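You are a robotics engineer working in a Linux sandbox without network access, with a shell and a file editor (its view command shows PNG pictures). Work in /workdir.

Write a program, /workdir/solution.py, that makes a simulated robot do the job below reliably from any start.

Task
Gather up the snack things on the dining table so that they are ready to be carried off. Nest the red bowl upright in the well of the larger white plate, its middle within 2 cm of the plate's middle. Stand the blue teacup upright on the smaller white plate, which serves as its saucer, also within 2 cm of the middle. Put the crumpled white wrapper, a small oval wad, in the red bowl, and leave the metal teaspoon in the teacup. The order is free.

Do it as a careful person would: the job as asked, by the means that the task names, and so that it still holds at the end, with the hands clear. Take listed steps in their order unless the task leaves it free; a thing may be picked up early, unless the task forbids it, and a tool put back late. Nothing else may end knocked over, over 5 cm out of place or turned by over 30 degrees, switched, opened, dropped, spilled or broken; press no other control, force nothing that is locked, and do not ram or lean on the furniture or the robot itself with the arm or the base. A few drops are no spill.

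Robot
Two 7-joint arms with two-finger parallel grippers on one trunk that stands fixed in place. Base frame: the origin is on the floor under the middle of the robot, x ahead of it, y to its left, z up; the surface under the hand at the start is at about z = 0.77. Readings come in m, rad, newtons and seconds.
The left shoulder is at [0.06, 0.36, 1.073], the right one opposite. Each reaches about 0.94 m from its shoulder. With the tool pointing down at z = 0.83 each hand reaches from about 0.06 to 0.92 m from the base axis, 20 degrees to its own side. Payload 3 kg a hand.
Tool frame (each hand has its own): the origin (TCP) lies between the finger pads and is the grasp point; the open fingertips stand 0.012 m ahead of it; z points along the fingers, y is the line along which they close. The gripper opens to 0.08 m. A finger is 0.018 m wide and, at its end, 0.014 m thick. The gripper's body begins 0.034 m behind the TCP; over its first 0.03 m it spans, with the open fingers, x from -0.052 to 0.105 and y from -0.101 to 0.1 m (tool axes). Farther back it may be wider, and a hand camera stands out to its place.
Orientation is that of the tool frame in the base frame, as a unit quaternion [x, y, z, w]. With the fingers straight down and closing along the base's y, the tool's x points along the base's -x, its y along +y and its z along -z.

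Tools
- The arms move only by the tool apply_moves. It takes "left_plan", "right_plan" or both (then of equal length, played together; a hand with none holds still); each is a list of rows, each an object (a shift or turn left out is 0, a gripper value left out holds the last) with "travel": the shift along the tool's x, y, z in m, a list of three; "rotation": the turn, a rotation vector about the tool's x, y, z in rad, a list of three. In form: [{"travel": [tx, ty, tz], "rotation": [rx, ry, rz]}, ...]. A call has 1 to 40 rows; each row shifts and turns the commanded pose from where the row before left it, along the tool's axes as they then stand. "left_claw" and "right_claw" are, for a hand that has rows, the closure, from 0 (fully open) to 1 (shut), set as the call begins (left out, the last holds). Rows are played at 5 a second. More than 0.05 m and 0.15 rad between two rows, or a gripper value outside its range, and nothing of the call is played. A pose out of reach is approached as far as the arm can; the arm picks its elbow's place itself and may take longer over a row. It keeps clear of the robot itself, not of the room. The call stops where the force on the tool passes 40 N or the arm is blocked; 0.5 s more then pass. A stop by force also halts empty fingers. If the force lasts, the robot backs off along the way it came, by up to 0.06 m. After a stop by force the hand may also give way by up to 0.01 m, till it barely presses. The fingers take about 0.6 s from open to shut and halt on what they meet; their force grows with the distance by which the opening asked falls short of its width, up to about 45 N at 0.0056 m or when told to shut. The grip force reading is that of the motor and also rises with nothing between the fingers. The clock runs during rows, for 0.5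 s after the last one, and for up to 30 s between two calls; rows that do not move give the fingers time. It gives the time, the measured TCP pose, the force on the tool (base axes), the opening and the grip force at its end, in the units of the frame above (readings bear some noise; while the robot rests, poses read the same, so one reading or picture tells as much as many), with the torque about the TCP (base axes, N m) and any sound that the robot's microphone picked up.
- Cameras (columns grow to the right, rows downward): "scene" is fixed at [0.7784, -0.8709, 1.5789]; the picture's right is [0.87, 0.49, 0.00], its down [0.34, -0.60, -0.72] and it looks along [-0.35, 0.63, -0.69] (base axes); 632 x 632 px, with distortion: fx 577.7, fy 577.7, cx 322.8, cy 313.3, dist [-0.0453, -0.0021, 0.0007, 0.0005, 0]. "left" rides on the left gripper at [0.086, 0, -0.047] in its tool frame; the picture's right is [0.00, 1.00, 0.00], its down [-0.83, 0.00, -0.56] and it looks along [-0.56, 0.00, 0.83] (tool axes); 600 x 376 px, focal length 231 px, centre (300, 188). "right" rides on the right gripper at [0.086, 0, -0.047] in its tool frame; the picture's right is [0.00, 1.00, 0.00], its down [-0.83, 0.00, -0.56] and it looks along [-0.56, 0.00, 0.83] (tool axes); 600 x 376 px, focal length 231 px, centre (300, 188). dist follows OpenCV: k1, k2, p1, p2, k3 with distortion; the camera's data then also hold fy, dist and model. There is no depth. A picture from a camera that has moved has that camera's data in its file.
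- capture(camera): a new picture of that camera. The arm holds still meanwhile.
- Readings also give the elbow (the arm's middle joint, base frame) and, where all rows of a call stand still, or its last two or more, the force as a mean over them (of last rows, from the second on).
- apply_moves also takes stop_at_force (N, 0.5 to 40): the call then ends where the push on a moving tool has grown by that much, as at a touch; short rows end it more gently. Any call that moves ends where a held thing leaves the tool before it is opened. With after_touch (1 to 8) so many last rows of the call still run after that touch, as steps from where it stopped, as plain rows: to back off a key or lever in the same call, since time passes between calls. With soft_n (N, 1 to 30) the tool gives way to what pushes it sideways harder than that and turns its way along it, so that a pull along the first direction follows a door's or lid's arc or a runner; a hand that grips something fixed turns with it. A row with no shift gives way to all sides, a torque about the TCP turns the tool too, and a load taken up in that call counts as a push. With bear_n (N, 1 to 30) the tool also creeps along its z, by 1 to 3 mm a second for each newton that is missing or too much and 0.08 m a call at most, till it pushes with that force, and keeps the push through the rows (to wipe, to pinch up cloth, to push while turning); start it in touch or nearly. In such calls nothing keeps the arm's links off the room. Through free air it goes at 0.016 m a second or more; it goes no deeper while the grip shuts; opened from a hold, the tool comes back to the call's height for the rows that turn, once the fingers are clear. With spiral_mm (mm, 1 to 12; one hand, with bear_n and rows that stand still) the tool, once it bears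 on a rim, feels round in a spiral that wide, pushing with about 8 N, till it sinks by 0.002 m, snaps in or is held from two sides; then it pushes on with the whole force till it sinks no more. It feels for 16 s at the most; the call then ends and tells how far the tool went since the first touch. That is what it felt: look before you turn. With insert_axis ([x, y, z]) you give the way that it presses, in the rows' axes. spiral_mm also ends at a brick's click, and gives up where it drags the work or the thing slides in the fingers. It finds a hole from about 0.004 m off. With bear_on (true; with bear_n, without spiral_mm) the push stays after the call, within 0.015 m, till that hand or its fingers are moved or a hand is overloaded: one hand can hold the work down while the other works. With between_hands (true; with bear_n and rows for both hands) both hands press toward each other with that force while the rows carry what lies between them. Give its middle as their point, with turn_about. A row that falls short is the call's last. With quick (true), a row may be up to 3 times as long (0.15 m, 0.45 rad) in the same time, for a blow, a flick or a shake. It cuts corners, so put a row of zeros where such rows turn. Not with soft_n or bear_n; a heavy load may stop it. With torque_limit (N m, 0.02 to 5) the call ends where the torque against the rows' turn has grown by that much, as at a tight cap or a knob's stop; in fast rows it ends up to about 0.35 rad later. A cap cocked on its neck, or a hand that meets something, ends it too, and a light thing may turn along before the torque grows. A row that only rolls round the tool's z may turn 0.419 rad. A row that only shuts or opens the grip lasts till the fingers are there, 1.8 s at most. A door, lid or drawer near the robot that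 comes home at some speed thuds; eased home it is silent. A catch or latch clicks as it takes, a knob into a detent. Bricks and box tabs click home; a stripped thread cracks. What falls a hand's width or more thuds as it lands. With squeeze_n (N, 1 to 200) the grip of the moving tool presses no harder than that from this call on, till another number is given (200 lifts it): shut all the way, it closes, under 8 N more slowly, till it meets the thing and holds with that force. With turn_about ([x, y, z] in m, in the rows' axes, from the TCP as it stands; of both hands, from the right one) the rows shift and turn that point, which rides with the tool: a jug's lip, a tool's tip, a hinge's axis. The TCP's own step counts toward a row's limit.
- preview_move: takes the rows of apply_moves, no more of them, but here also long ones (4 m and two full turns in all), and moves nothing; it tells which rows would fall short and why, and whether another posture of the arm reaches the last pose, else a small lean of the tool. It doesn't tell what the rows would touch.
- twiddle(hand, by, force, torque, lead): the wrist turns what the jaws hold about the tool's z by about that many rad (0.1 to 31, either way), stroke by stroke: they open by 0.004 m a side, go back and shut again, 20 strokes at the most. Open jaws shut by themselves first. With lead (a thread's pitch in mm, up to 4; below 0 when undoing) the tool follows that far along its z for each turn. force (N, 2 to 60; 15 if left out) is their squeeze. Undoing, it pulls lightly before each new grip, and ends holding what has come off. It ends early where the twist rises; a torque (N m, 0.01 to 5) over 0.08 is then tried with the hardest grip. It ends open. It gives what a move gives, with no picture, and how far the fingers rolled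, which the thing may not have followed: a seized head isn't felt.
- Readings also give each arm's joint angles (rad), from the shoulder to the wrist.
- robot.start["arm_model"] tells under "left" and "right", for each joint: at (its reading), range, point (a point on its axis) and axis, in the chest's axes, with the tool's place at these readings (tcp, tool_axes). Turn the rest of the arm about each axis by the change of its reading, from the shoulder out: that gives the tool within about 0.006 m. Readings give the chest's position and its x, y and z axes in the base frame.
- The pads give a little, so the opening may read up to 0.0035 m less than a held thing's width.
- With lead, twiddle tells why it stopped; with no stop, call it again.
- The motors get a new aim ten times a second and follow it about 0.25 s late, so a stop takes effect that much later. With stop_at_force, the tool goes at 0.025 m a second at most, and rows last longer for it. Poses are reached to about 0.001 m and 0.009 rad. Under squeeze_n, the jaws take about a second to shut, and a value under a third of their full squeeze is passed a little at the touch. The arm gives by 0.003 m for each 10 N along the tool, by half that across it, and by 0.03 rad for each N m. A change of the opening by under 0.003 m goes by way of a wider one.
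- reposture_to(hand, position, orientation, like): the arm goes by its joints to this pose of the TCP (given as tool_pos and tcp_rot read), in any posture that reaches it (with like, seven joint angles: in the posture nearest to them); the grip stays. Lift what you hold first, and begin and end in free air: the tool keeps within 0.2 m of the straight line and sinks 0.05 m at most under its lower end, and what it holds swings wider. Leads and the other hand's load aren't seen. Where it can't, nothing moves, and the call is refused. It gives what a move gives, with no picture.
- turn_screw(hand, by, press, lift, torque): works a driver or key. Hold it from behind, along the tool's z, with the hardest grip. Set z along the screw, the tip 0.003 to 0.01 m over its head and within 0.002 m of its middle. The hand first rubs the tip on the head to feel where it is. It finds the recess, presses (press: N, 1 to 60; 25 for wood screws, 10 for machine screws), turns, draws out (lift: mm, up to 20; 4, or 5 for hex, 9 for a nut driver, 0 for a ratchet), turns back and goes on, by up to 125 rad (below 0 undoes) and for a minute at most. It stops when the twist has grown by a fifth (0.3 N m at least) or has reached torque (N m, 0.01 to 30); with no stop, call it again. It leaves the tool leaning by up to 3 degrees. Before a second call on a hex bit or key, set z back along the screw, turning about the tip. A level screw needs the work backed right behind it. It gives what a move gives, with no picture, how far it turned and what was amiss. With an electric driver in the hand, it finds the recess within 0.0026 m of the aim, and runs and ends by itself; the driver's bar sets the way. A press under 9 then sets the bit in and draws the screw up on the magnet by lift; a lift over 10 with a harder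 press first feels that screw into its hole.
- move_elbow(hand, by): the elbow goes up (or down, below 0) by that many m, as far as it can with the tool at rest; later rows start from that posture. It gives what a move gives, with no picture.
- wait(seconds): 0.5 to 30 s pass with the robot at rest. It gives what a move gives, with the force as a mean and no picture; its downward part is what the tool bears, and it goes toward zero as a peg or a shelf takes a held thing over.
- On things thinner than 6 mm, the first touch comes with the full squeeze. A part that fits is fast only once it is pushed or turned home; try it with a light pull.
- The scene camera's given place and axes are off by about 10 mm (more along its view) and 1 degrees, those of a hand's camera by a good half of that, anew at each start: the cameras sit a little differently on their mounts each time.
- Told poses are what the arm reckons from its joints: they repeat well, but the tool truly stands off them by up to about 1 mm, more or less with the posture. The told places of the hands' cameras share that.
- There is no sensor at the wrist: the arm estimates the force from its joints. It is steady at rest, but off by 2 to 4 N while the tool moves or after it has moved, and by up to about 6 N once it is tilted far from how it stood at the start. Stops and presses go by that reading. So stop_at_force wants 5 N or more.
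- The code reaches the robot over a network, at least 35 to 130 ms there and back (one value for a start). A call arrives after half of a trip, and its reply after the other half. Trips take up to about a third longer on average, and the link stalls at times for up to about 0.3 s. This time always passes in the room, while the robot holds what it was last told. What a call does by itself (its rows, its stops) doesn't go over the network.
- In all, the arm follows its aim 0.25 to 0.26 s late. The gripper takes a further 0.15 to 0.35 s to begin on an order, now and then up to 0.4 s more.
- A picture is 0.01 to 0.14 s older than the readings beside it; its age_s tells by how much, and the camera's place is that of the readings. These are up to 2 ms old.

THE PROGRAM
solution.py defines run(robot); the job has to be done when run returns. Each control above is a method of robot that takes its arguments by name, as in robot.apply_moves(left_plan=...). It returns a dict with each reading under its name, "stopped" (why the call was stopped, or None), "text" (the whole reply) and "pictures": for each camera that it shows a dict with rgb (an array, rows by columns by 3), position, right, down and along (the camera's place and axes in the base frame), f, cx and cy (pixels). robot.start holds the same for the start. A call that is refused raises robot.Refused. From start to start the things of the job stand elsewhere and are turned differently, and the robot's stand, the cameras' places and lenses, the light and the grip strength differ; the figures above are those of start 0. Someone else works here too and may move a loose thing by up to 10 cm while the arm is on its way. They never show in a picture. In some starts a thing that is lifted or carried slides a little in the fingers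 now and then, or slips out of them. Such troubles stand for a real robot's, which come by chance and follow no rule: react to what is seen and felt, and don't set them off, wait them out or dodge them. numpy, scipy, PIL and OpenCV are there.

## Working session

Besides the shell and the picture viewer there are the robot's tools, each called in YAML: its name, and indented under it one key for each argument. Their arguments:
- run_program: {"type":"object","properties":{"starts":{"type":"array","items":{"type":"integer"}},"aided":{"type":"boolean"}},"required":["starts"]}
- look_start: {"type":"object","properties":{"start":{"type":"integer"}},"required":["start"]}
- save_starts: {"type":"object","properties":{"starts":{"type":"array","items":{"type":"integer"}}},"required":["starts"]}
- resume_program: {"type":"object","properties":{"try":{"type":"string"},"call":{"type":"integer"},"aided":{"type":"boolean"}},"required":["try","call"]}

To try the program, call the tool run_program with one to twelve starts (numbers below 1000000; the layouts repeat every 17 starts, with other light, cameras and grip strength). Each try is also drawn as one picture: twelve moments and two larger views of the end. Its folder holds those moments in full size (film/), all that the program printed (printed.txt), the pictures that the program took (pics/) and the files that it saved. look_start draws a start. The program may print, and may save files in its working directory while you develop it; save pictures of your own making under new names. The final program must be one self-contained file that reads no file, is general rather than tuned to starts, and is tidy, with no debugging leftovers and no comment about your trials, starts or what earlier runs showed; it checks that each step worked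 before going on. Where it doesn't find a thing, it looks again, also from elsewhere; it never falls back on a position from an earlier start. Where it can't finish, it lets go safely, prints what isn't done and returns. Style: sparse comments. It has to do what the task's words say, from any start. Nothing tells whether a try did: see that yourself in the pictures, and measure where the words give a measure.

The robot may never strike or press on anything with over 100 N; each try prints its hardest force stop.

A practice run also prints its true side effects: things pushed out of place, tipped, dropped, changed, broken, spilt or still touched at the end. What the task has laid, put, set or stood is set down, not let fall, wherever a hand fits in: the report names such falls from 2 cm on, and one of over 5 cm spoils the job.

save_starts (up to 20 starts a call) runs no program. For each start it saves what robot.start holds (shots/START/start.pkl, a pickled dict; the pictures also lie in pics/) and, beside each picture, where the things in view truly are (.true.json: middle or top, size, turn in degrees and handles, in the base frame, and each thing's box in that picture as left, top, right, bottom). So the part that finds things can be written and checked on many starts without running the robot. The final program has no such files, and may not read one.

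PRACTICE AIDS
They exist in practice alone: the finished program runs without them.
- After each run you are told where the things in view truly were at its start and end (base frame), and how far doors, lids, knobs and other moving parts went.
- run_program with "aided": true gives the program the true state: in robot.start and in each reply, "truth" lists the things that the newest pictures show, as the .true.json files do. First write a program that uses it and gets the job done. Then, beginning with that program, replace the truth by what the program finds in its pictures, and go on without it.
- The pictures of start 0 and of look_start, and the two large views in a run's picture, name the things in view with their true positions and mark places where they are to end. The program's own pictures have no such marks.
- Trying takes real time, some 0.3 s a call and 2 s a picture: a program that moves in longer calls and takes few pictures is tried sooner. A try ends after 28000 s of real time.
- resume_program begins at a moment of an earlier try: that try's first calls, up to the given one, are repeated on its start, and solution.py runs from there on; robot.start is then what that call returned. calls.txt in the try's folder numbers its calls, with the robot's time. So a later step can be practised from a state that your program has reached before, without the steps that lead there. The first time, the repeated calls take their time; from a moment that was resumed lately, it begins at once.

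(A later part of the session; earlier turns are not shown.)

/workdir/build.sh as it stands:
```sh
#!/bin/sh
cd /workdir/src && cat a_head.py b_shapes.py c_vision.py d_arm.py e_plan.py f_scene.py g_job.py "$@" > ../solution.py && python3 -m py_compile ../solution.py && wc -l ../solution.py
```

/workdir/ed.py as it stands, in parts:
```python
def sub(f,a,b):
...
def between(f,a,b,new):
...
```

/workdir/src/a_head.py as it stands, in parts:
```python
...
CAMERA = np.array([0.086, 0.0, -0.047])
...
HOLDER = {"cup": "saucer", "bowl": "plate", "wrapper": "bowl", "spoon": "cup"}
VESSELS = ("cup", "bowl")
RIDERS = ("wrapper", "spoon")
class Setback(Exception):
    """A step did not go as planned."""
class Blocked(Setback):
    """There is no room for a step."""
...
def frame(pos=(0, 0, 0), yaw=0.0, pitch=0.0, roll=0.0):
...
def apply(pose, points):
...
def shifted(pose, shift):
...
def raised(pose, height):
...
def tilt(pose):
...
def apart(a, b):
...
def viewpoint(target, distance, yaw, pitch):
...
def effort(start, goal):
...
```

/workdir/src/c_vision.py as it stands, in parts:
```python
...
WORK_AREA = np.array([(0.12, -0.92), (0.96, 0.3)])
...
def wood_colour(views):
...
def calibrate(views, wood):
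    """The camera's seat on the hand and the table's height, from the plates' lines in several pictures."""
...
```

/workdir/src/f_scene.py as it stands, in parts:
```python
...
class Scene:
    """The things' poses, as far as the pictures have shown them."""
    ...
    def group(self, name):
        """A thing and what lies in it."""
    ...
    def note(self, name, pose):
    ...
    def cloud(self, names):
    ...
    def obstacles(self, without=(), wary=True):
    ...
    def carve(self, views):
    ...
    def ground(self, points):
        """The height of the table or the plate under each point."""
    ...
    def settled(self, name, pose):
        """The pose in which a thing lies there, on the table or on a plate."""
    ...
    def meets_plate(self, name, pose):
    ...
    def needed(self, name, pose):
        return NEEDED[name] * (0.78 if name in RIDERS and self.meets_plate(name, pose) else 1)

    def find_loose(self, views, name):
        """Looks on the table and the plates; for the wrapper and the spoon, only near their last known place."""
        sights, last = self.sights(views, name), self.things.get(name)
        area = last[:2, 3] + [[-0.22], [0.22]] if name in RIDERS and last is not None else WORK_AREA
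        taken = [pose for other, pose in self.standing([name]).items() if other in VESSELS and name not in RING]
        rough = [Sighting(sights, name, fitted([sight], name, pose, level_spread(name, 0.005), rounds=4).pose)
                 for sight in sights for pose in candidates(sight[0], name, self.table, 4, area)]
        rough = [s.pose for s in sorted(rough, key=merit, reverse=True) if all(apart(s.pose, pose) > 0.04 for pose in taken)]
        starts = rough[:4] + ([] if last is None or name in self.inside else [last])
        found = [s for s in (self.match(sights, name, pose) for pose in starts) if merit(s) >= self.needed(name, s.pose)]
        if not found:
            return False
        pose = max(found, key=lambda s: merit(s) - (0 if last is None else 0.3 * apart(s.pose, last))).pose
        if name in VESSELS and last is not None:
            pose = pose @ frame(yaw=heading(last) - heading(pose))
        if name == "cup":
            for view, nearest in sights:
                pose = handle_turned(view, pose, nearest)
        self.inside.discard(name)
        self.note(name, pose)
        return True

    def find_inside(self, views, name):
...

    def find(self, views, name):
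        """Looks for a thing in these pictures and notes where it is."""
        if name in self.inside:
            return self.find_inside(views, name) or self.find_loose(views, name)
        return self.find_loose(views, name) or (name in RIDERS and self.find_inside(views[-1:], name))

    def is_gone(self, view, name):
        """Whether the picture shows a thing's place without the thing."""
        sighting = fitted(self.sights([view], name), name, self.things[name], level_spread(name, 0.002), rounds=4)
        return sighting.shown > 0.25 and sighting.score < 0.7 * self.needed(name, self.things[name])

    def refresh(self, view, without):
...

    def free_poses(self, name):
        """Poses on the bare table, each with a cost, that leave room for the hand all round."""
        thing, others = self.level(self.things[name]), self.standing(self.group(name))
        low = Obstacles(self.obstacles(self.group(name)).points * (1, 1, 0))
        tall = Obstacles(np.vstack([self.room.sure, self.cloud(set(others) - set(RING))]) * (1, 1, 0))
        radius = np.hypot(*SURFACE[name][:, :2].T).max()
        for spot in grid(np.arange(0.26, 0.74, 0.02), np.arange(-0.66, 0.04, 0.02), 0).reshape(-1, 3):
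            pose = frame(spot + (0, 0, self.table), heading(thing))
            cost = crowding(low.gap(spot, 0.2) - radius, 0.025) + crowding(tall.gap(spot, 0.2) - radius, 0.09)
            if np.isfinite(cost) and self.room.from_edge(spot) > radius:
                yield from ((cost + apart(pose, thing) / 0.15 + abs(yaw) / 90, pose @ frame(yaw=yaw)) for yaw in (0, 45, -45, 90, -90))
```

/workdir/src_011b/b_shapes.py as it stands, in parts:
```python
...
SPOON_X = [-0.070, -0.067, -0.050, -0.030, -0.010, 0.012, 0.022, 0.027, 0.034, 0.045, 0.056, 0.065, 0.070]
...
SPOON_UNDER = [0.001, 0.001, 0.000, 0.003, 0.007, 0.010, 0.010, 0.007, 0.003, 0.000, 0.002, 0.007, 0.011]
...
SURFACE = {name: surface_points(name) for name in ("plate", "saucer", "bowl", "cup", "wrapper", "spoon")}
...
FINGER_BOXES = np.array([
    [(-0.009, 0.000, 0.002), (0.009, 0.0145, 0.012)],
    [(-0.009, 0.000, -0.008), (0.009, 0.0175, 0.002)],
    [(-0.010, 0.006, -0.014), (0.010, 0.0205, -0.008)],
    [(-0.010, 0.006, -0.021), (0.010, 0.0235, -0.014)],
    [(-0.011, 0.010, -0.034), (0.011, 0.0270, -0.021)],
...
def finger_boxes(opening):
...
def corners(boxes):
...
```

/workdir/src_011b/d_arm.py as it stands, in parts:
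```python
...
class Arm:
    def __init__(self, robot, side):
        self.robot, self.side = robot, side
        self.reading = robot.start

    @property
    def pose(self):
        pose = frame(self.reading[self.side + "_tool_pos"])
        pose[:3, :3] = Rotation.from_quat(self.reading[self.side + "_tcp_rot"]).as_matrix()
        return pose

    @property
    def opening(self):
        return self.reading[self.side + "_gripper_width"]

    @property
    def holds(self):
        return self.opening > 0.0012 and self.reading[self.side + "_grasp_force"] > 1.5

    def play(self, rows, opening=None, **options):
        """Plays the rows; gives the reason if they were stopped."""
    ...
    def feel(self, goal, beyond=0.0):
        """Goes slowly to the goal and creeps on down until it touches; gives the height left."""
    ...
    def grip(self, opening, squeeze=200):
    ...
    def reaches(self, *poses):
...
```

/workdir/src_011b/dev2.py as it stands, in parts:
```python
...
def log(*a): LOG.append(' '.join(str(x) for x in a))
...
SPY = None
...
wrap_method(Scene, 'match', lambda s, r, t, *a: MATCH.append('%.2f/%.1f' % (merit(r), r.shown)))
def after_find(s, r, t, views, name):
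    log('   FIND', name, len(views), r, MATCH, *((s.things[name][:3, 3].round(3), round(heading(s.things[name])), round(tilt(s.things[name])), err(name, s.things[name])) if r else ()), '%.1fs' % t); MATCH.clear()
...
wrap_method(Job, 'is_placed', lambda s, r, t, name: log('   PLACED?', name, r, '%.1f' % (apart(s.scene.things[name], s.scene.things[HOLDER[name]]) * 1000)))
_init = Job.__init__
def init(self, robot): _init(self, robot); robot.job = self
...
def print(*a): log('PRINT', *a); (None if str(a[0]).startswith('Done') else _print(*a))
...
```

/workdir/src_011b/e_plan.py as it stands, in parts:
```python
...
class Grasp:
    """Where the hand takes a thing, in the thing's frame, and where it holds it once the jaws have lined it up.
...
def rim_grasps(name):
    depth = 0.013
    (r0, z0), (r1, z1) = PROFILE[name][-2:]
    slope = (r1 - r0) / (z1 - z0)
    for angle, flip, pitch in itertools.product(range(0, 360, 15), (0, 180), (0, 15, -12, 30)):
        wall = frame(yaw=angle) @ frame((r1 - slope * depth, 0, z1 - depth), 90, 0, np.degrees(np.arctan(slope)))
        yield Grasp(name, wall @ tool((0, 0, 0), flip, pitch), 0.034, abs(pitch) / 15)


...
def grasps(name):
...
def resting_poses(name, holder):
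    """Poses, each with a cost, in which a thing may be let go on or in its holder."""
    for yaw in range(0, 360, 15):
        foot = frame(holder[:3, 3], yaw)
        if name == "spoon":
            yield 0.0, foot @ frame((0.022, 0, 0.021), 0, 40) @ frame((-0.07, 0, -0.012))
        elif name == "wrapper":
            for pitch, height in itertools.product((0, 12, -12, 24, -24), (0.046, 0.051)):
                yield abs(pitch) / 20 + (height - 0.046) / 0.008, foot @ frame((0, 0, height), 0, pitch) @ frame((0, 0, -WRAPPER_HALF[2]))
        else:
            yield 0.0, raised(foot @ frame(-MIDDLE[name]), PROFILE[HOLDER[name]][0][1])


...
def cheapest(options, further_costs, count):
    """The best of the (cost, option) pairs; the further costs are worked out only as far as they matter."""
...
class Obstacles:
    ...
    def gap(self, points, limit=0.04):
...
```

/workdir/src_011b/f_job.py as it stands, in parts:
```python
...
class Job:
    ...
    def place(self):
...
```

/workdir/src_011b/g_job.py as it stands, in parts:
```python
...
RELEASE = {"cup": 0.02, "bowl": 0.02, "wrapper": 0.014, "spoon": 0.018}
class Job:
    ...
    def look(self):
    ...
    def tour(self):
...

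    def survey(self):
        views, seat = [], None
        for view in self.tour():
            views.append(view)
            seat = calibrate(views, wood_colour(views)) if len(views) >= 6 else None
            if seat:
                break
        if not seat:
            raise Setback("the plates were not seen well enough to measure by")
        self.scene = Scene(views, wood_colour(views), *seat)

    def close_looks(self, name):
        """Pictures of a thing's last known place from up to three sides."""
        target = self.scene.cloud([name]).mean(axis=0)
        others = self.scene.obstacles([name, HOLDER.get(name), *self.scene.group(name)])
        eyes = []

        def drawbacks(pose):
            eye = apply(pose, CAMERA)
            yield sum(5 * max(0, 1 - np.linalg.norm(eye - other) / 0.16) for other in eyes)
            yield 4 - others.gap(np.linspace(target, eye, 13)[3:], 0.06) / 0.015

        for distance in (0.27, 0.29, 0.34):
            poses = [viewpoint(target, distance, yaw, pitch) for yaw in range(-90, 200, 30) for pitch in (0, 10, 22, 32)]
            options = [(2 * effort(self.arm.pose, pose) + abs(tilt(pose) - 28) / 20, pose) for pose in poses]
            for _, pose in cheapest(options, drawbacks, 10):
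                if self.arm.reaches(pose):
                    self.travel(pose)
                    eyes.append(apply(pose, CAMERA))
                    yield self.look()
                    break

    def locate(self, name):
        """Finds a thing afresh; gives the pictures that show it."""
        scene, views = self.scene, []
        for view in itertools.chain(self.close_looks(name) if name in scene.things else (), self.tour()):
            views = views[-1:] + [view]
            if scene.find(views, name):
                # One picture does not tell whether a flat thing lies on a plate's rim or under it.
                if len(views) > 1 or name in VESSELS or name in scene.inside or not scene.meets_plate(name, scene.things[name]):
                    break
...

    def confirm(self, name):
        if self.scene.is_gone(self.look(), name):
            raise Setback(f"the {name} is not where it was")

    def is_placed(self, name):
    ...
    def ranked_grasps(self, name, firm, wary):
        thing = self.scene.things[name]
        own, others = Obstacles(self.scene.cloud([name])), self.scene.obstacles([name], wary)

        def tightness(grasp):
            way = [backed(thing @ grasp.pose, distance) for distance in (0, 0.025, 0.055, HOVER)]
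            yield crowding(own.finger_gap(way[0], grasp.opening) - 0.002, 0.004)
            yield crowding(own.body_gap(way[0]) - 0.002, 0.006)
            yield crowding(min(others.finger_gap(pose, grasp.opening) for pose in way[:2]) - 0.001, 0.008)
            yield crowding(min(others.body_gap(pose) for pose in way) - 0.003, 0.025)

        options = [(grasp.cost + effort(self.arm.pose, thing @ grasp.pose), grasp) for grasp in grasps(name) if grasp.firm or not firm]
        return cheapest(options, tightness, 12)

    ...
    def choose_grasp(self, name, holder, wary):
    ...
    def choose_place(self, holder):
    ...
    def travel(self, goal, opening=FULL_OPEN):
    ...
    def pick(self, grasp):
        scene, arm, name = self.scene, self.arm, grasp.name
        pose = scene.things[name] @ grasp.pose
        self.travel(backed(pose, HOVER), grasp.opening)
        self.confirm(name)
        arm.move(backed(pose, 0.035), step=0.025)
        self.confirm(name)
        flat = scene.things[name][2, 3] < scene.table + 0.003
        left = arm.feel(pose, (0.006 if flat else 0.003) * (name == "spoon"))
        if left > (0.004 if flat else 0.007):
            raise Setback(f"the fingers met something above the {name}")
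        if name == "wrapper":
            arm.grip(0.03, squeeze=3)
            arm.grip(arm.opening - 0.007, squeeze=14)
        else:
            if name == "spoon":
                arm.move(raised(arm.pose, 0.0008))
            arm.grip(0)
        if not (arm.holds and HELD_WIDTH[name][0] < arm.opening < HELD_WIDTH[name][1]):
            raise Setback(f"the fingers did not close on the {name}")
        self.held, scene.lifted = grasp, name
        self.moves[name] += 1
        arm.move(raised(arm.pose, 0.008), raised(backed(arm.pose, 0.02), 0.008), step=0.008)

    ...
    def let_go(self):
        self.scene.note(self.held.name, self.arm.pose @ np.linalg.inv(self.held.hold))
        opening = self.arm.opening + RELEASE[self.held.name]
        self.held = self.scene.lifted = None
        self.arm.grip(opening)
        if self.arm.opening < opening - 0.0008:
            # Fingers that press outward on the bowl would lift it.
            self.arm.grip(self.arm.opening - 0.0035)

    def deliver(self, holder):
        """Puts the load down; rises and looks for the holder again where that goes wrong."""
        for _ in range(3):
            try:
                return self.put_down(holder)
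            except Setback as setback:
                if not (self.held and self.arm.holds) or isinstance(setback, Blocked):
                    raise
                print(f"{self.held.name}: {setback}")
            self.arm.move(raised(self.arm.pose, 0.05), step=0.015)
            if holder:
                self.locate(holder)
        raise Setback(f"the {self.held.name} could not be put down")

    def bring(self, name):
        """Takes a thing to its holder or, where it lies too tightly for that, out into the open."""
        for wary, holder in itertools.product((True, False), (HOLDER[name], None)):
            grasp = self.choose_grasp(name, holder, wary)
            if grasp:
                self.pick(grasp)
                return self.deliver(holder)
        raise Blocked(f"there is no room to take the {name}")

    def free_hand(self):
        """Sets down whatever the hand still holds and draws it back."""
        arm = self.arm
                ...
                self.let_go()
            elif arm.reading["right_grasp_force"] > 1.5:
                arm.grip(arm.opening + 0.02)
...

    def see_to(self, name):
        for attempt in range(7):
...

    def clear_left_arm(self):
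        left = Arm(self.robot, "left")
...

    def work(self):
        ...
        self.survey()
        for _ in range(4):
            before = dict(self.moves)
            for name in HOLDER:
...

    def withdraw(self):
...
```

```bash
cd /workdir && cat > e3.py <<'E'
from ed import *
F='f_scene.py'
sub(F,'''(0.78 if name in RIDERS''','''(0.75 if name in RIDERS''')
sub(F,'''    def find_loose(self, views, name):
        """Looks on the table and the plates; for the wrapper and the spoon, only near their last known place."""
        sights, last = self.sights(views, name), self.things.get(name)
        area = last[:2, 3] + [[-0.22], [0.22]] if name in RIDERS and last is not None else WORK_AREA
''','''    def find_loose(self, views, name, anywhere=False):
        sights, last = self.sights(views, name), self.things.get(name)
        area = WORK_AREA if anywhere or last is None or name not in RIDERS else last[:2, 3] + [[-0.22], [0.22]]
''')
between(F,'    def find(self','    def is_gone','''    def find(self, views, name, anywhere=False):
        """Looks for a thing in these pictures and notes where it is."""
        if name in self.inside:
            return self.find_inside(views, name) or self.find_loose(views, name, anywhere)
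        return self.find_loose(views, name, anywhere) or (name in RIDERS and self.find_inside(views[-1:], name))

''')
sub(F,'''    def free_poses(self, name):''','''    def is_propped(self, name):
        return self.things[name][2, 3] > self.table + 0.003

    def adapted(self, grasp):
        """The grasp, rolled and raised so that the fingertips follow a plate's slopes."""
        thing, middle = self.things[grasp.name], SURFACE[grasp.name].mean(axis=0)
        tips = apply(grasp.pose, corners(finger_boxes(grasp.opening)[::len(FINGER_BOXES)]).reshape(-1, 3))
        slack = 0.007 if grasp.name == "wrapper" else np.interp(grasp.hold[0, 3], SPOON_X, SPOON_UNDER) + 0.0005
        for roll in (0, 10, -10, 20, -20):
            turned = thing @ frame(middle, roll=roll) @ frame(-middle)
            lift = max(0.0, (self.ground(apply(turned, tips)) - apply(turned, tips)[:, 2]).max())
            if lift < slack:
                change = np.linalg.inv(thing) @ raised(turned, lift)
                cost = grasp.cost + abs(roll) / 25 + 1.5 * lift / slack
                yield Grasp(grasp.name, change @ grasp.pose, grasp.opening, cost, grasp.firm, change @ grasp.hold)

    def free_poses(self, name):''')
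sub('e_plan.py','''    for angle, flip, pitch in itertools.product(range(0, 360, 15), (0, 180), (0, 15, -12, 30)):''','''    for angle, flip, pitch, narrow in itertools.product(range(0, 360, 15), (0, 180), (0, 15, -12, 30), (False, True)):''')
sub('e_plan.py','''flip, pitch), 0.034, abs(pitch) / 15)''','''flip, pitch), 0.021 if narrow else 0.034, abs(pitch) / 15 + 1.5 * narrow)''')
sub('d_arm.py','''    @property
    def holds(self):
        return self.opening > 0.0012 and self.reading[self.side + "_grasp_force"] > 1.5
''','''    @property
    def squeeze(self):
        return self.reading[self.side + "_grasp_force"]

    @property
    def holds(self):
        return self.opening > 0.0012 and self.squeeze > 1.5
''')
J='g_job.py'
between(J,'    def survey','    def confirm','''    def survey(self):
        views, seat = [], None
        for view in itertools.chain(self.tour(), self.tour()):
            views = views[-7:] + [view]
            seat = calibrate(views, wood_colour(views)) if len(views) >= 6 else None
            if seat:
                break
        if not seat:
            raise Setback("the plates were not seen well enough to measure by")
        self.scene = Scene(views, wood_colour(views), *seat)

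    def close_looks(self, name):
        """Pictures of a thing's last known place from several sides."""
        others = self.scene.obstacles([name, HOLDER.get(name) if name in self.scene.inside else None, *self.scene.group(name)])
        eyes = []

        def drawbacks(pose):
            eye = apply(pose, CAMERA)
            yield sum(5 * max(0, 1 - np.linalg.norm(eye - other) / 0.16) for other in eyes)
            yield 4 - others.gap(np.linspace(target, eye, 13)[3:], 0.06) / 0.015

        for distance in (0.27, 0.29, 0.34, 0.30):
            target = self.scene.cloud([name]).mean(axis=0)
            poses = [viewpoint(target, distance, yaw, pitch) for yaw in range(-90, 200, 30) for pitch in (0, 10, 22, 32)]
            options = [(2 * effort(self.arm.pose, pose) + abs(tilt(pose) - 28) / 20, pose) for pose in poses]
            for _, pose in cheapest(options, drawbacks, 10):
                if self.arm.reaches(pose):
                    self.travel(pose)
                    eyes.append(apply(pose, CAMERA))
                    yield self.look()
                    break

    def inspect(self, name, expected):
        """Looks closely until a thing is found beyond doubt; gives the pictures that show it."""
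        scene, earlier = self.scene, None
        for view in self.close_looks(name):
            if earlier and scene.find([earlier, view], name):
                return [earlier, view]
            if scene.find([view], name):
                pose = scene.things[name]
                # A flat thing on or under a plate's rim, or in a new place, takes a second picture.
                if name not in RIDERS or name in scene.inside or (
                        expected is not None and apart(pose, expected) < 0.03 and not scene.meets_plate(name, pose)):
                    return [view]
            earlier = view
        return None

    def locate(self, name):
        """Finds a thing afresh, at its last known place or anywhere else; gives the pictures that show it."""
        scene, known = self.scene, dict(self.scene.things)
        views = self.inspect(name, known[name]) if name in known else None
        for view in () if views else self.tour():
            views = scene.find([view], name, anywhere=True) and self.inspect(name, None)
            if views:
                break
        if not views:
            scene.inside.discard(name)
            scene.things = known
            raise Blocked(f"the {name} is nowhere to be seen")
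        scene.refresh(views[-1], [name])
        scene.carve(views)
        return views

''')
sub(J,'''        options = [(grasp.cost + effort(self.arm.pose, thing @ grasp.pose), grasp) for grasp in grasps(name) if grasp.firm or not firm]
        return cheapest(options, tightness, 12)''','''        choices = [grasp for grasp in grasps(name) if grasp.firm or not firm]
        if name in RIDERS and self.scene.is_propped(name):
            choices = [variant for grasp in choices for variant in self.scene.adapted(grasp)]
        return cheapest([(grasp.cost + effort(self.arm.pose, thing @ grasp.pose), grasp) for grasp in choices], tightness, 12)''')
between(J,'        flat = scene.things[name][2, 3]','        else:\n            if name == "spoon":','''        left = arm.feel(pose, 0.006 * (name == "spoon"))
        if left > (0.007 if scene.is_propped(name) else 0.004):
            raise Setback(f"the fingers met something above the {name}")
        if name == "wrapper":
            arm.grip(0.03, squeeze=3)
            for _ in range(3):
                arm.grip(arm.opening - 0.007, squeeze=14)
                if arm.squeeze > 3.5:
                    break
''')
sub(J,'''        self.scene.note(self.held.name, self.arm.pose @ np.linalg.inv(self.held.hold))
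        opening = self.arm.opening + RELEASE[self.held.name]
''','''        name, pose = self.held.name, self.arm.pose @ np.linalg.inv(self.held.hold)
        self.scene.note(name, pose if self.arm.holds else self.scene.settled(name, pose))
        opening = self.arm.opening + RELEASE[name]
''')
between(J,'    def bring','    def free_hand','''    def bring(self, name, holders):
        """Takes a thing to the first of these places for which there is a grasp; None stands for the open table."""
        for wary, holder in itertools.product((True, False), holders):
            grasp = self.choose_grasp(name, holder, wary)
            if grasp:
                self.pick(grasp)
                return self.deliver(holder)
        raise Blocked(f"there is no room to take the {name}")

''')
sub(J,'''elif arm.reading["right_grasp_force"] > 1.5:''','''elif arm.squeeze > 1.5:''')
between(J,'    def see_to','    def clear_left_arm','''    def make_room(self, name, aside):
        """Sets aside the vessel that stands nearest to the wrapper or the spoon; tells whether there was one."""
        things = self.scene.things
        near = [vessel for vessel in VESSELS if name in RIDERS and {name, vessel} <= set(things)
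                and vessel not in aside and apart(things[vessel], things[name]) < 0.17]
        if not near:
            return False
        vessel = min(near, key=lambda other: apart(things[other], things[name]))
        self.done[vessel] = False
        for _ in range(3):
            try:
                self.locate(vessel)
                self.bring(vessel, [None])
                break
            except Setback as setback:
                print(f"{vessel}: {setback}")
                self.free_hand()
        aside.add(vessel)
        return True

    def see_to(self, name):
        aside, misses = set(), 0
        for tries_left in reversed(range(8)):
            moves = self.moves[name]
            try:
                self.done[name] = self.is_placed(name)
                if self.done[name] or not tries_left:
                    return
                self.bring(name, [HOLDER[name], None])
            except Setback as setback:
                print(f"{name}: {setback}")
                self.done[name] = False
                self.free_hand()
                misses = misses + 1 if self.moves[name] == moves else 0
                blocked = isinstance(setback, Blocked)
                if (blocked or misses > 2) and not self.make_room(name, aside) and blocked:
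                    return

''')
sub(J,'''        for _ in range(4):
            before''','''        for _ in range(5):
            before''')
sub(J,'''    except Setback as setback:
        print(f"Stopped: {setback}")
    finally:
        job.withdraw()
''','''    except Exception as error:
        print(f"Stopped: {error!r}")
    job.withdraw()
''')
sub('dev2.py','''def after_find(s, r, t, views, name):''','''def after_find(s, r, t, views, name, anywhere=False):''')
sub('dev2.py','''_init = Job.__init__''','''_work = Job.work
def work(self):
    try: _work(self)
    except Exception: log(traceback.format_exc()); raise
Job.work = work
_init = Job.__init__''')
E
python3 e3.py && ./build.sh dev2.py && cat > src/dev3.py <<'E'
# drop harness: lets the wrapper and the spoon go once each at a chosen point of the carry
import random
DROPS = {}
_put_down = Job.put_down
def put_down(self, holder):
    name = self.held.name
    if holder in VESSELS and name not in DROPS:
        rng = random.Random(repr(SPY.start['right_tool_pos']) + name + SEED); DROPS[name] = True
        over = self.over(self.held, self.choose_place(holder), holder)
        at = over @ np.linalg.inv(self.held.hold); goal = self.scene.things[holder][:3, 3]
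        way = (self.scene.things[name][:3, 3] - goal) * (1, 1, 0); d = np.linalg.norm(way)
        r = min(d, rng.uniform(*RANGE[name]))
        self.travel(shifted(over, (goal + way / d * r - at[:3, 3]) * (1, 1, 0)))
        self.arm.play([{"travel": [0, 0, 0]}] * 3, self.arm.opening + 0.03); self.arm.grip(0.0)
        print('DROP', name, round(r, 3))
        raise Setback('dropped on purpose')
    return _put_down(self, holder)
Job.put_down = put_down
SEED = 'a'; RANGE = {'wrapper': (0.07, 0.14), 'spoon': (0.05, 0.11)}
E
./build.sh dev2.py dev3.py && cat smoke.py && python3 smoke.py 2>&1 | tail -8
```

```text
1472 ../solution.py
1491 ../solution.py
import solution as S, numpy as np, pickle, time, sys
from data import *
from scipy.spatial.transform import Rotation
def hand(r):
    p=S.frame(r['right_tool_pos']); p[:3,:3]=Rotation.from_quat(r['right_tcp_rot']).as_matrix(); return p
for i in [int(a) for a in sys.argv[1:]] or STARTS:
    L=load(i); vs=[S.View(l['pic'],hand(l['reading']),0.08) for l in L[:6]]
    class R:
        start=L[6]['reading']; truth=L[5]['truth']; Refused=KeyError
        def preview_move(**k): return {}
    S.SPY=R; S.LOG.clear(); t=time.time()
    j=S.Job(R); w=S.wood_colour(vs); j.scene=sc=S.Scene(vs,w,*S.calibrate(vs,w)); print(i,'scene %.1fs'%(time.time()-t),len(sc.room.sure),len(sc.room.maybe))
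    S.LOG[:]=[l for l in S.LOG if len(sys.argv)>1]
    for n in S.HOLDER:
        for wary,holder in [(True,S.HOLDER[n]),(True,None),(False,S.HOLDER[n]),(False,None)]:
            if j.choose_grasp(n,holder,wary): break
        if n in S.VESSELS: sc.note(n,S.raised(sc.things[S.HOLDER[n]],0.005))
        else: sc.inside.add(n); sc.things[n]=S.raised(sc.things[S.HOLDER[n]],0.02)
    print('\n'.join(l for l in S.LOG if len(sys.argv)>1 or 'wrapper' in l or 'None' in l))
10 scene 11.0s 1945 5248
   GRASP wrapper bowl True ([0.0, 0.0, 0.015, 0.0, 0.0, 0.0], 0.0, [0.51, -0.29, 0.78, 95.74, 0.0, 0.0]) 0.9s
11 scene 10.9s 1940 5303
   GRASP wrapper bowl True ([0.0, 0.0, 0.015, 0.0, 0.0, 0.0], 0.0, [0.5, -0.3, 0.78, 46.51, 0.0, 0.0]) 0.9s
14 scene 10.7s 2257 6264
   GRASP wrapper bowl True ([0.0, 0.0, 0.015, 0.0, 0.0, 0.0], 0.0, [0.4, -0.32, 0.78, 31.01, 0.0, 0.0]) 0.9s
15 scene 10.8s 1768 4797
   GRASP wrapper bowl True ([0.0, 0.0, 0.015, 0.0, 0.0, 0.0], 0.0, [0.53, -0.38, 0.79, 24.71, 0.0, 0.0]) 0.9s
```

run_program:
  starts: [17,18,21,22,25,26,27,28]
  aided: true

```text
start 17: the program ran to its end; ended at 417 s after 313 calls; force stops 2, the hardest at 40 N; side effects: none; picture: runs/012_start17/film.png
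truly, at the start (base frame, m): stoneware bowl middle [0.66, -0.05, 0.801], turned 0.0 degrees; dinner plate middle [0.411, -0.105, 0.782], turned -160.0 degrees; teacup middle [0.34, -0.488, 0.801], turned 90.0 degrees; dessert plate middle [0.51, -0.59, 0.78], turned 0.0 degrees; crumpled wrapper middle [0.538, -0.372, 0.785], turned -4.0 degrees; teaspoon middle [0.338, -0.356, 0.777], turned -47.0 degrees; holiday card box middle [0.764, -0.252, 0.814], turned 12.0 degrees; padded mailer middle [0.763, -0.359, 0.871], turned 25.0 degrees; card file box middle [0.709, -0.469, 0.812], turned 12.0 degrees
truly, at the end (base frame, m): stoneware bowl middle [0.426, -0.097, 0.806], turned 6.0 degrees; dinner plate middle [0.424, -0.096, 0.782], turned -165.0 degrees; teacup middle [0.515, -0.584, 0.806], turned 73.0 degrees; dessert plate middle [0.51, -0.59, 0.78], turned 0.0 degrees; crumpled wrapper middle [0.416, -0.094, 0.813], turned -43.0 degrees; teaspoon middle [0.485, -0.579, 0.829], turned -29.0 degrees; padded mailer middle [0.763, -0.359, 0.871], turned 25.0 degrees; card file box middle [0.709, -0.469, 0.812], turned 12.0 degrees
bowl: the bowl met something on its way down
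bowl: the bowl met something on its way down
bowl: the bowl met something on its way down
bowl: the bowl could not be put down
bowl: the bowl met something on its way down
bowl: the bowl met something on its way down
bowl: the bowl met something on its way down
wrapper: a move was stopped in row 3 (right hand): the held thing left the tool
wrapper: a move was stopped in row 2 (right hand): the held thing left the tool
DROP wrapper 0.098
wrapper: dropped on purpose
wrapper: there is no room to take the wrapper
wrapper: a move was stopped in row 5 (right hand): the held thing left the tool
DROP spoon 0.106
spoon: dropped on purpose

start 18: the program ran to its end; ended at 311 s after 223 calls; force stops 0; side effects: glasses wrap was dropped, not set down; crumpled wrapper was let fall 8 cm into its place; picture: runs/012_start18/film.png
truly, at the start (base frame, m): stoneware bowl middle [0.71, 0.0, 0.801], turned 0.0 degrees; dinner plate middle [0.48, -0.07, 0.782], turned 0.0 degrees; teacup middle [0.37, -0.438, 0.801], turned 90.0 degrees; dessert plate middle [0.56, -0.54, 0.78], turned 0.0 degrees; crumpled wrapper middle [0.464, -0.263, 0.785], turned -170.0 degrees; teaspoon middle [0.38, -0.29, 0.777], turned 90.0 degrees; holiday card box middle [0.814, -0.202, 0.814], turned 12.0 degrees; padded mailer middle [0.813, -0.309, 0.871], turned 25.0 degrees; glasses case middle [0.35, -0.812, 0.839], turned 19.0 degrees
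truly, at the end (base frame, m): stoneware bowl middle [0.476, -0.068, 0.806], turned 6.0 degrees; dinner plate middle [0.48, -0.07, 0.782], turned 0.0 degrees; teacup middle [0.558, -0.533, 0.806], turned 77.0 degrees; dessert plate middle [0.56, -0.54, 0.78], turned 0.0 degrees; crumpled wrapper middle [0.477, -0.06, 0.813], turned 170.0 degrees; teaspoon middle [0.569, -0.573, 0.83], turned 111.0 degrees
bowl: the bowl is not where it was
DROP wrapper 0.085
wrapper: dropped on purpose
wrapper: a move was stopped in row 14 (right hand): the held thing left the tool
DROP spoon 0.077
spoon: dropped on purpose
spoon: there is no room to take the spoon

start 21: the program ran to its end; ended at 367 s after 267 calls; force stops 0; side effects: none; picture: runs/012_start21/film.png
truly, at the start (base frame, m): stoneware bowl middle [0.66, -0.05, 0.801], turned 0.0 degrees; dinner plate middle [0.412, -0.078, 0.782], turned 170.0 degrees; teacup middle [0.34, -0.488, 0.801], turned 90.0 degrees; dessert plate middle [0.51, -0.59, 0.78], turned 0.0 degrees; crumpled wrapper middle [0.517, -0.348, 0.785], turned -2.0 degrees; teaspoon middle [0.398, -0.286, 0.777], turned 2.0 degrees; glasses case middle [0.3, -0.862, 0.839], turned 19.0 degrees
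truly, at the end (base frame, m): stoneware bowl middle [0.408, -0.086, 0.806], turned -11.0 degrees; dinner plate middle [0.412, -0.078, 0.782], turned 170.0 degrees; teacup middle [0.527, -0.589, 0.806], turned 84.0 degrees; dessert plate middle [0.523, -0.594, 0.78], turned 9.0 degrees; crumpled wrapper middle [0.407, -0.089, 0.81], turned -23.0 degrees; teaspoon middle [0.495, -0.607, 0.829], turned 16.0 degrees; padded mailer middle [0.763, -0.359, 0.871], turned 25.0 degrees; card file box middle [0.709, -0.469, 0.812], turned 12.0 degrees
DROP wrapper 0.106
wrapper: dropped on purpose
wrapper: there is no room to take the wrapper
DROP spoon 0.056
spoon: dropped on purpose
spoon: there is no room to take the spoon
cup: the saucer is not where it was

start 22: the program ran to its end; ended at 355 s after 254 calls; force stops 0; side effects: none; picture: runs/012_start22/film.png
truly, at the start (base frame, m): stoneware bowl middle [0.71, 0.0, 0.801], turned 0.0 degrees; dinner plate middle [0.486, 0.001, 0.782], turned -176.0 degrees; teacup middle [0.399, -0.417, 0.801], turned 90.0 degrees; dessert plate middle [0.56, -0.54, 0.78], turned 0.0 degrees; crumpled wrapper middle [0.63, -0.284, 0.785], turned -28.0 degrees; teaspoon middle [0.426, -0.277, 0.777], turned 118.0 degrees; holiday card box middle [0.814, -0.202, 0.814], turned 12.0 degrees; padded mailer middle [0.813, -0.309, 0.871], turned 25.0 degrees
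truly, at the end (base frame, m): stoneware bowl middle [0.483, 0.006, 0.806], turned 6.0 degrees; dinner plate middle [0.486, 0.001, 0.782], turned -176.0 degrees; teacup middle [0.561, -0.532, 0.806], turned 76.0 degrees; dessert plate middle [0.56, -0.54, 0.78], turned 0.0 degrees; crumpled wrapper middle [0.487, 0.005, 0.809], turned -156.0 degrees; teaspoon middle [0.58, -0.566, 0.829], turned 133.0 degrees
cup: the cup is not where it was
DROP wrapper 0.121
wrapper: dropped on purpose
wrapper: a move was stopped in row 3 (right hand): the held thing left the tool
DROP spoon 0.084
spoon: dropped on purpose
spoon: there is no room to take the spoon

start 25: the program ran to its end; ended at 544 s after 384 calls; force stops 0; side effects: none; picture: runs/012_start25/film.png
truly, at the start (base frame, m): stoneware bowl middle [0.66, 0.0, 0.801], turned 0.0 degrees; dinner plate middle [0.451, -0.02, 0.782], turned 3.0 degrees; teacup middle [0.34, -0.438, 0.801], turned 90.0 degrees; dessert plate middle [0.51, -0.54, 0.78], turned 0.0 degrees; crumpled wrapper middle [0.551, -0.279, 0.785], turned 168.0 degrees; teaspoon middle [0.316, -0.241, 0.777], turned 52.0 degrees; card file box middle [0.709, -0.419, 0.812], turned 12.0 degrees; padded mailer middle [0.763, -0.309, 0.871], turned 25.0 degrees
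truly, at the end (base frame, m): stoneware bowl middle [0.452, -0.019, 0.806], turned 1.0 degrees; dinner plate middle [0.453, -0.023, 0.782], turned 1.0 degrees; teacup middle [0.508, -0.532, 0.806], turned 78.0 degrees; dessert plate middle [0.509, -0.539, 0.78], turned 1.0 degrees; crumpled wrapper middle [0.454, -0.015, 0.809], turned -164.0 degrees; teaspoon middle [0.486, -0.571, 0.83], turned 62.0 degrees; padded mailer middle [0.763, -0.309, 0.871], turned 25.0 degrees; card file box middle [0.709, -0.419, 0.812], turned 12.0 degrees
DROP wrapper 0.078
wrapper: dropped on purpose
wrapper: a move was stopped in row 3 (right hand): the held thing left the tool
DROP spoon 0.055
spoon: dropped on purpose
spoon: the spoon is not where it was
spoon: there is no room to take the spoon
spoon: there is no room to take the spoon
spoon: there is no room to take the spoon
spoon: there is no room to take the spoon
spoon: there is no room to take the spoon
spoon: there is no room to take the spoon

start 26: the program ran to its end; ended at 515 s after 342 calls; force stops 0; side effects: none; picture: runs/012_start26/film.png
truly, at the start (base frame, m): stoneware bowl middle [0.71, 0.0, 0.801], turned 0.0 degrees; dinner plate middle [0.455, -0.046, 0.782], turned 84.0 degrees; teacup middle [0.373, -0.406, 0.801], turned 90.0 degrees; dessert plate middle [0.56, -0.54, 0.78], turned 0.0 degrees; crumpled wrapper middle [0.518, -0.341, 0.785], turned 0.0 degrees; teaspoon middle [0.461, -0.252, 0.777], turned -17.0 degrees; holiday card box middle [0.814, -0.202, 0.814], turned 12.0 degrees; padded mailer middle [0.813, -0.309, 0.871], turned 25.0 degrees; glasses case middle [0.35, -0.812, 0.839], turned 19.0 degrees
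truly, at the end (base frame, m): stoneware bowl middle [0.452, -0.04, 0.806], turned 7.0 degrees; dinner plate middle [0.455, -0.046, 0.782], turned 84.0 degrees; teacup middle [0.559, -0.539, 0.806], turned 58.0 degrees; dessert plate middle [0.554, -0.545, 0.78], turned -11.0 degrees; crumpled wrapper middle [0.451, -0.043, 0.81], turned -2.0 degrees; teaspoon middle [0.561, -0.514, 0.832], turned -105.0 degrees
DROP wrapper 0.13
wrapper: dropped on purpose
wrapper: a move was stopped in row 6 (right hand): the held thing left the tool
wrapper: a move was stopped in row 1 (right hand): the held thing left the tool
DROP spoon 0.057
spoon: dropped on purpose
spoon: the spoon is not where it was
spoon: the cup is not where it was
spoon: the cup is nowhere to be seen
spoon: a move was stopped in row 1 (right hand): the held thing left the tool

start 27: the program ran to its end; ended at 437 s after 293 calls; force stops 0; side effects: none; picture: runs/012_start27/film.png
truly, at the start (base frame, m): stoneware bowl middle [0.71, 0.0, 0.801], turned 0.0 degrees; dinner plate middle [0.443, -0.059, 0.782], turned 180.0 degrees; teacup middle [0.354, -0.371, 0.801], turned 90.0 degrees; dessert plate middle [0.56, -0.54, 0.78], turned 0.0 degrees; crumpled wrapper middle [0.511, -0.29, 0.785], turned 93.0 degrees; teaspoon middle [0.431, -0.29, 0.777], turned 91.0 degrees; holiday card box middle [0.814, -0.202, 0.814], turned 12.0 degrees; padded mailer middle [0.813, -0.309, 0.871], turned 25.0 degrees
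truly, at the end (base frame, m): stoneware bowl middle [0.446, -0.054, 0.806], turned 11.0 degrees; dinner plate middle [0.443, -0.059, 0.782], turned 180.0 degrees; teacup middle [0.558, -0.532, 0.806], turned 91.0 degrees; dessert plate middle [0.568, -0.543, 0.78], turned -1.0 degrees; crumpled wrapper middle [0.446, -0.053, 0.817], turned 166.0 degrees; teaspoon middle [0.556, -0.575, 0.829], turned 84.0 degrees
DROP wrapper 0.078
wrapper: dropped on purpose
wrapper: the fingers did not close on the wrapper
wrapper: the fingers did not close on the wrapper
wrapper: there is no room to take the wrapper
DROP spoon 0.07
spoon: dropped on purpose
spoon: there is no room to take the spoon

start 28: the program ran to its end; ended at 441 s after 299 calls; force stops 0; side effects: none; picture: runs/012_start28/film.png
truly, at the start (base frame, m): stoneware bowl middle [0.71, 0.0, 0.801], turned 0.0 degrees; dinner plate middle [0.444, -0.026, 0.782], turned 24.0 degrees; teacup middle [0.39, -0.438, 0.801], turned 90.0 degrees; dessert plate middle [0.56, -0.54, 0.78], turned 0.0 degrees; crumpled wrapper middle [0.496, -0.304, 0.785], turned 43.0 degrees; teaspoon middle [0.38, -0.29, 0.777], turned 90.0 degrees; glasses case middle [0.35, -0.812, 0.839], turned 19.0 degrees
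truly, at the end (base frame, m): stoneware bowl middle [0.462, -0.024, 0.806], turned -3.0 degrees; dinner plate middle [0.461, -0.017, 0.782], turned 19.0 degrees; teacup middle [0.564, -0.529, 0.806], turned 74.0 degrees; dessert plate middle [0.563, -0.538, 0.78], turned 2.0 degrees; crumpled wrapper middle [0.458, -0.022, 0.81], turned -84.0 degrees; teaspoon middle [0.551, -0.573, 0.831], turned 89.0 degrees
DROP wrapper 0.11
wrapper: dropped on purpose
wrapper: there is no room to take the wrapper
wrapper: the wrapper is not where it was
wrapper: a move was stopped in row 6 (right hand): the held thing left the tool
DROP spoon 0.086
spoon: dropped on purpose
```

```bash
cd /workdir && cat lg.sh tr.py && ls runs | grep 012 && ./lg.sh 012_start17 'GRASP bowl' 34 6 | head -60 | cut -c1-210
```

```text
#!/bin/sh
# lg.sh run from-pattern lines
grep -v "capture$" runs/$1/log.txt | grep -v "GONE? .* False 0.[5-9]\|GONE? .* False 1" | grep -m1 -B${4:-0} -A$3 "$2" | sed 's/ (right hand): the force on the tool changed by as much as was asked/ touch/; s/eze_n=200.00 //; s/stopped in //' | cut -c1-170
import pickle,sys
st,L=pickle.load(open(f'runs/{sys.argv[1]}/log.pkl','rb'))
for n in range(int(sys.argv[2]),int(sys.argv[3])+1):
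    k,kw,r=L[n-1]
    print(n,k,r.get('time_s'),r.get('right_tool_pos'),r.get('right_gripper_width'),[(t['name'][-7:],t['centre'],t['tilt'],t['yaw']) for t in r.get('truth',[]) if any(a in t['name'] for a in sys.argv[4:])])
012_start17
012_start18
012_start21
012_start22
012_start25
012_start26
012_start27
012_start28
   FIND cup 1 True ['0.22/1.0', '0.14/0.9', '0.14/0.7', '0.11/1.0', '0.86/1.0'] [ 0.512 -0.595  0.775] 75 0 err 1.4 yaw 2 tilt 0 0.2s
   FIND saucer 1 True ['0.92/1.0', '0.05/0.4', '0.06/0.4', '0.07/0.4', '0.92/1.0'] [ 0.51  -0.591  0.77 ] 0 0 err 0.7 yaw 0 tilt 0 0.1s
   PLACED? cup True 5.0
43 62.8 r 14 _claw=0.00 [0.6592, -0.0462, 0.9921] w 0.0795 0.0 F [0.2, -0.6, 2.1]    
   FIND bowl 1 True ['0.92/1.0', '0.92/1.0', '0.92/1.0', '0.92/1.0', '0.92/1.0'] [ 0.66 -0.05  0.77] 0 0 err 0.4 yaw 0 tilt 0 0.1s
   PLACED? bowl False 255.2
   GRASP bowl plate True ([-0.06, 0.0, 0.05, 90.0, 0.0, -14.826], 0.0, [0.6, -0.05, 0.82, 90.0, 0.0, -14.83]) 0.3s
46 65.0 r 5 _claw=0.57 [0.5788, -0.0512, 0.9023] w 0.034 0.1 F [0.3, -1.7, 2.0]    
48 66.2 r 3  [0.5906, -0.0494, 0.8536] w 0.034 0.1 F [-0.5, -0.9, -0.2]    
50 69.9 r 15 force=6.00 [0.6, -0.05, 0.8197] w 0.034 0.1 F [-0.6, -1.0, 1.6]    
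51 71.8 r 3 _claw=1.00 [0.6001, -0.0501, 0.8198] w 0.0066 34.5 F [1.0, -0.6, 1.1]    
52 73.6 r 6  [0.5951, -0.0503, 0.8475] w 0.0066 34.8 F [0.7, -0.4, -0.8] rel[-1, -52, 33] tilt 0   
   PLACE plate [0.351, -0.105, 0.825, 90.0, 0.0, -14.826] 0.0s
55 77.9 r 14  [0.3506, -0.105, 0.8633] w 0.005 34.8 F [0.4, -0.8, 1.0] rel[-7, -50, 56] tilt 3   
57 79.9 r 22 force=6.00 [0.3509, -0.1041, 0.8448] w 0.0046 35.0 F [-0.7, -1.7, 2.7] rel[-9, -51, 53] tilt 0 row 7 touch;  
PRINT bowl: the bowl met something on its way down
58 82.2 r 5  [0.3508, -0.1054, 0.894] w 0.0046 35.1 F [0.2, -0.8, -2.0] rel[-8, -50, 56] tilt 2   
60 84.2 r 7  [0.41, -0.0998, 0.9726] w 0.0046 34.6 F [0.3, -1.3, 0.4] rel[-10, -49, 55] tilt 27   
   FIND plate 1 True ['0.96/0.6', '0.96/0.6', '0.10/0.8', '0.06/0.2', '0.96/0.6'] [ 0.411 -0.105  0.77 ] 0 0 err 0.3 yaw 160 tilt 0 0.2s
   PLACE plate [0.351, -0.105, 0.825, 90.0, 0.0, -14.826] 0.0s
64 86.9 r 7  [0.3504, -0.1049, 0.8644] w 0.0046 35.5 F [0.7, -1.9, -1.4] rel[-9, -48, 57] tilt 4   
66 89.0 r 23 force=6.00 [0.3512, -0.1051, 0.8447] w 0.0043 35.1 F [0.8, -0.5, 0.1] rel[-10, -51, 53] tilt 0 row 8 touch;  
PRINT bowl: the bowl met something on its way down
67 90.6 r 5  [0.3504, -0.1049, 0.8945] w 0.0043 35.0 F [1.3, -0.8, -2.6] rel[-10, -49, 56] tilt 3   
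69 92.4 r 6  [0.411, -0.1011, 0.9738] w 0.004 35.3 F [-0.2, -0.9, -2.3] rel[-11, -48, 56] tilt 28   
   FIND plate 1 True ['0.96/0.6', '0.96/0.6', '0.09/0.8', '0.08/0.2', '0.96/0.6'] [ 0.411 -0.105  0.77 ] 0 0 err 0.3 yaw 160 tilt 0 0.2s
   PLACE plate [0.351, -0.105, 0.825, 90.0, 0.0, -14.826] 0.0s
73 94.9 r 7  [0.3508, -0.105, 0.8634] w 0.0043 35.1 F [0.6, -1.0, -1.1] rel[-10, -47, 57] tilt 5   
75 96.9 r 22 force=6.00 [0.3508, -0.1045, 0.8454] w 0.0036 35.0 F [0.1, -1.3, 1.0] rel[-11, -50, 53] tilt 0 row 7 touch;  
PRINT bowl: the bowl met something on its way down
76 98.5 r 5  [0.3507, -0.1053, 0.8948] w 0.0036 34.9 F [0.4, -0.3, -2.7] rel[-10, -49, 55] tilt 3   
78 100.5 r 7  [0.4111, -0.1011, 0.9725] w 0.0036 35.2 F [-1.7, -0.3, -1.7] rel[-10, -48, 56] tilt 28   
   FIND plate 1 True ['0.96/0.6', '0.96/0.6', '0.11/0.8', '0.06/0.2', '0.96/0.6'] [ 0.411 -0.105  0.77 ] 0 0 err 0.5 yaw 160 tilt 0 0.2s
PRINT bowl: the bowl could not be put down
   PLACE None [0.6, -0.06, 0.82, 90.0, 0.0, -14.826] 0.1s
81 104.0 r 12  [0.6003, -0.0612, 0.84] w 0.0036 35.1 F [0.1, -0.3, 1.1] rel[-10, -50, 54] tilt 0   
82 105.0 r 18 force=6.00 [0.6002, -0.0609, 0.84] w 0.0036 34.8 F [-0.8, -0.9, 2.0] rel[-11, -51, 54] tilt 0 row 2 touch;  
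PRINT bowl: the bowl met something on its way down
83 106.6 r 5  [0.6, -0.0606, 0.8898] w 0.0036 34.9 F [-0.1, -0.5, -1.9] rel[-11, -48, 56] tilt 3   
   PLACE None [0.6, -0.06, 0.82, 90.0, 0.0, -14.826] 0.1s
85 108.1 r 4  [0.6, -0.0596, 0.8407] w 0.0036 34.6 F [2.2, -1.1, -0.7] rel[-11, -50, 53] tilt 0   
```

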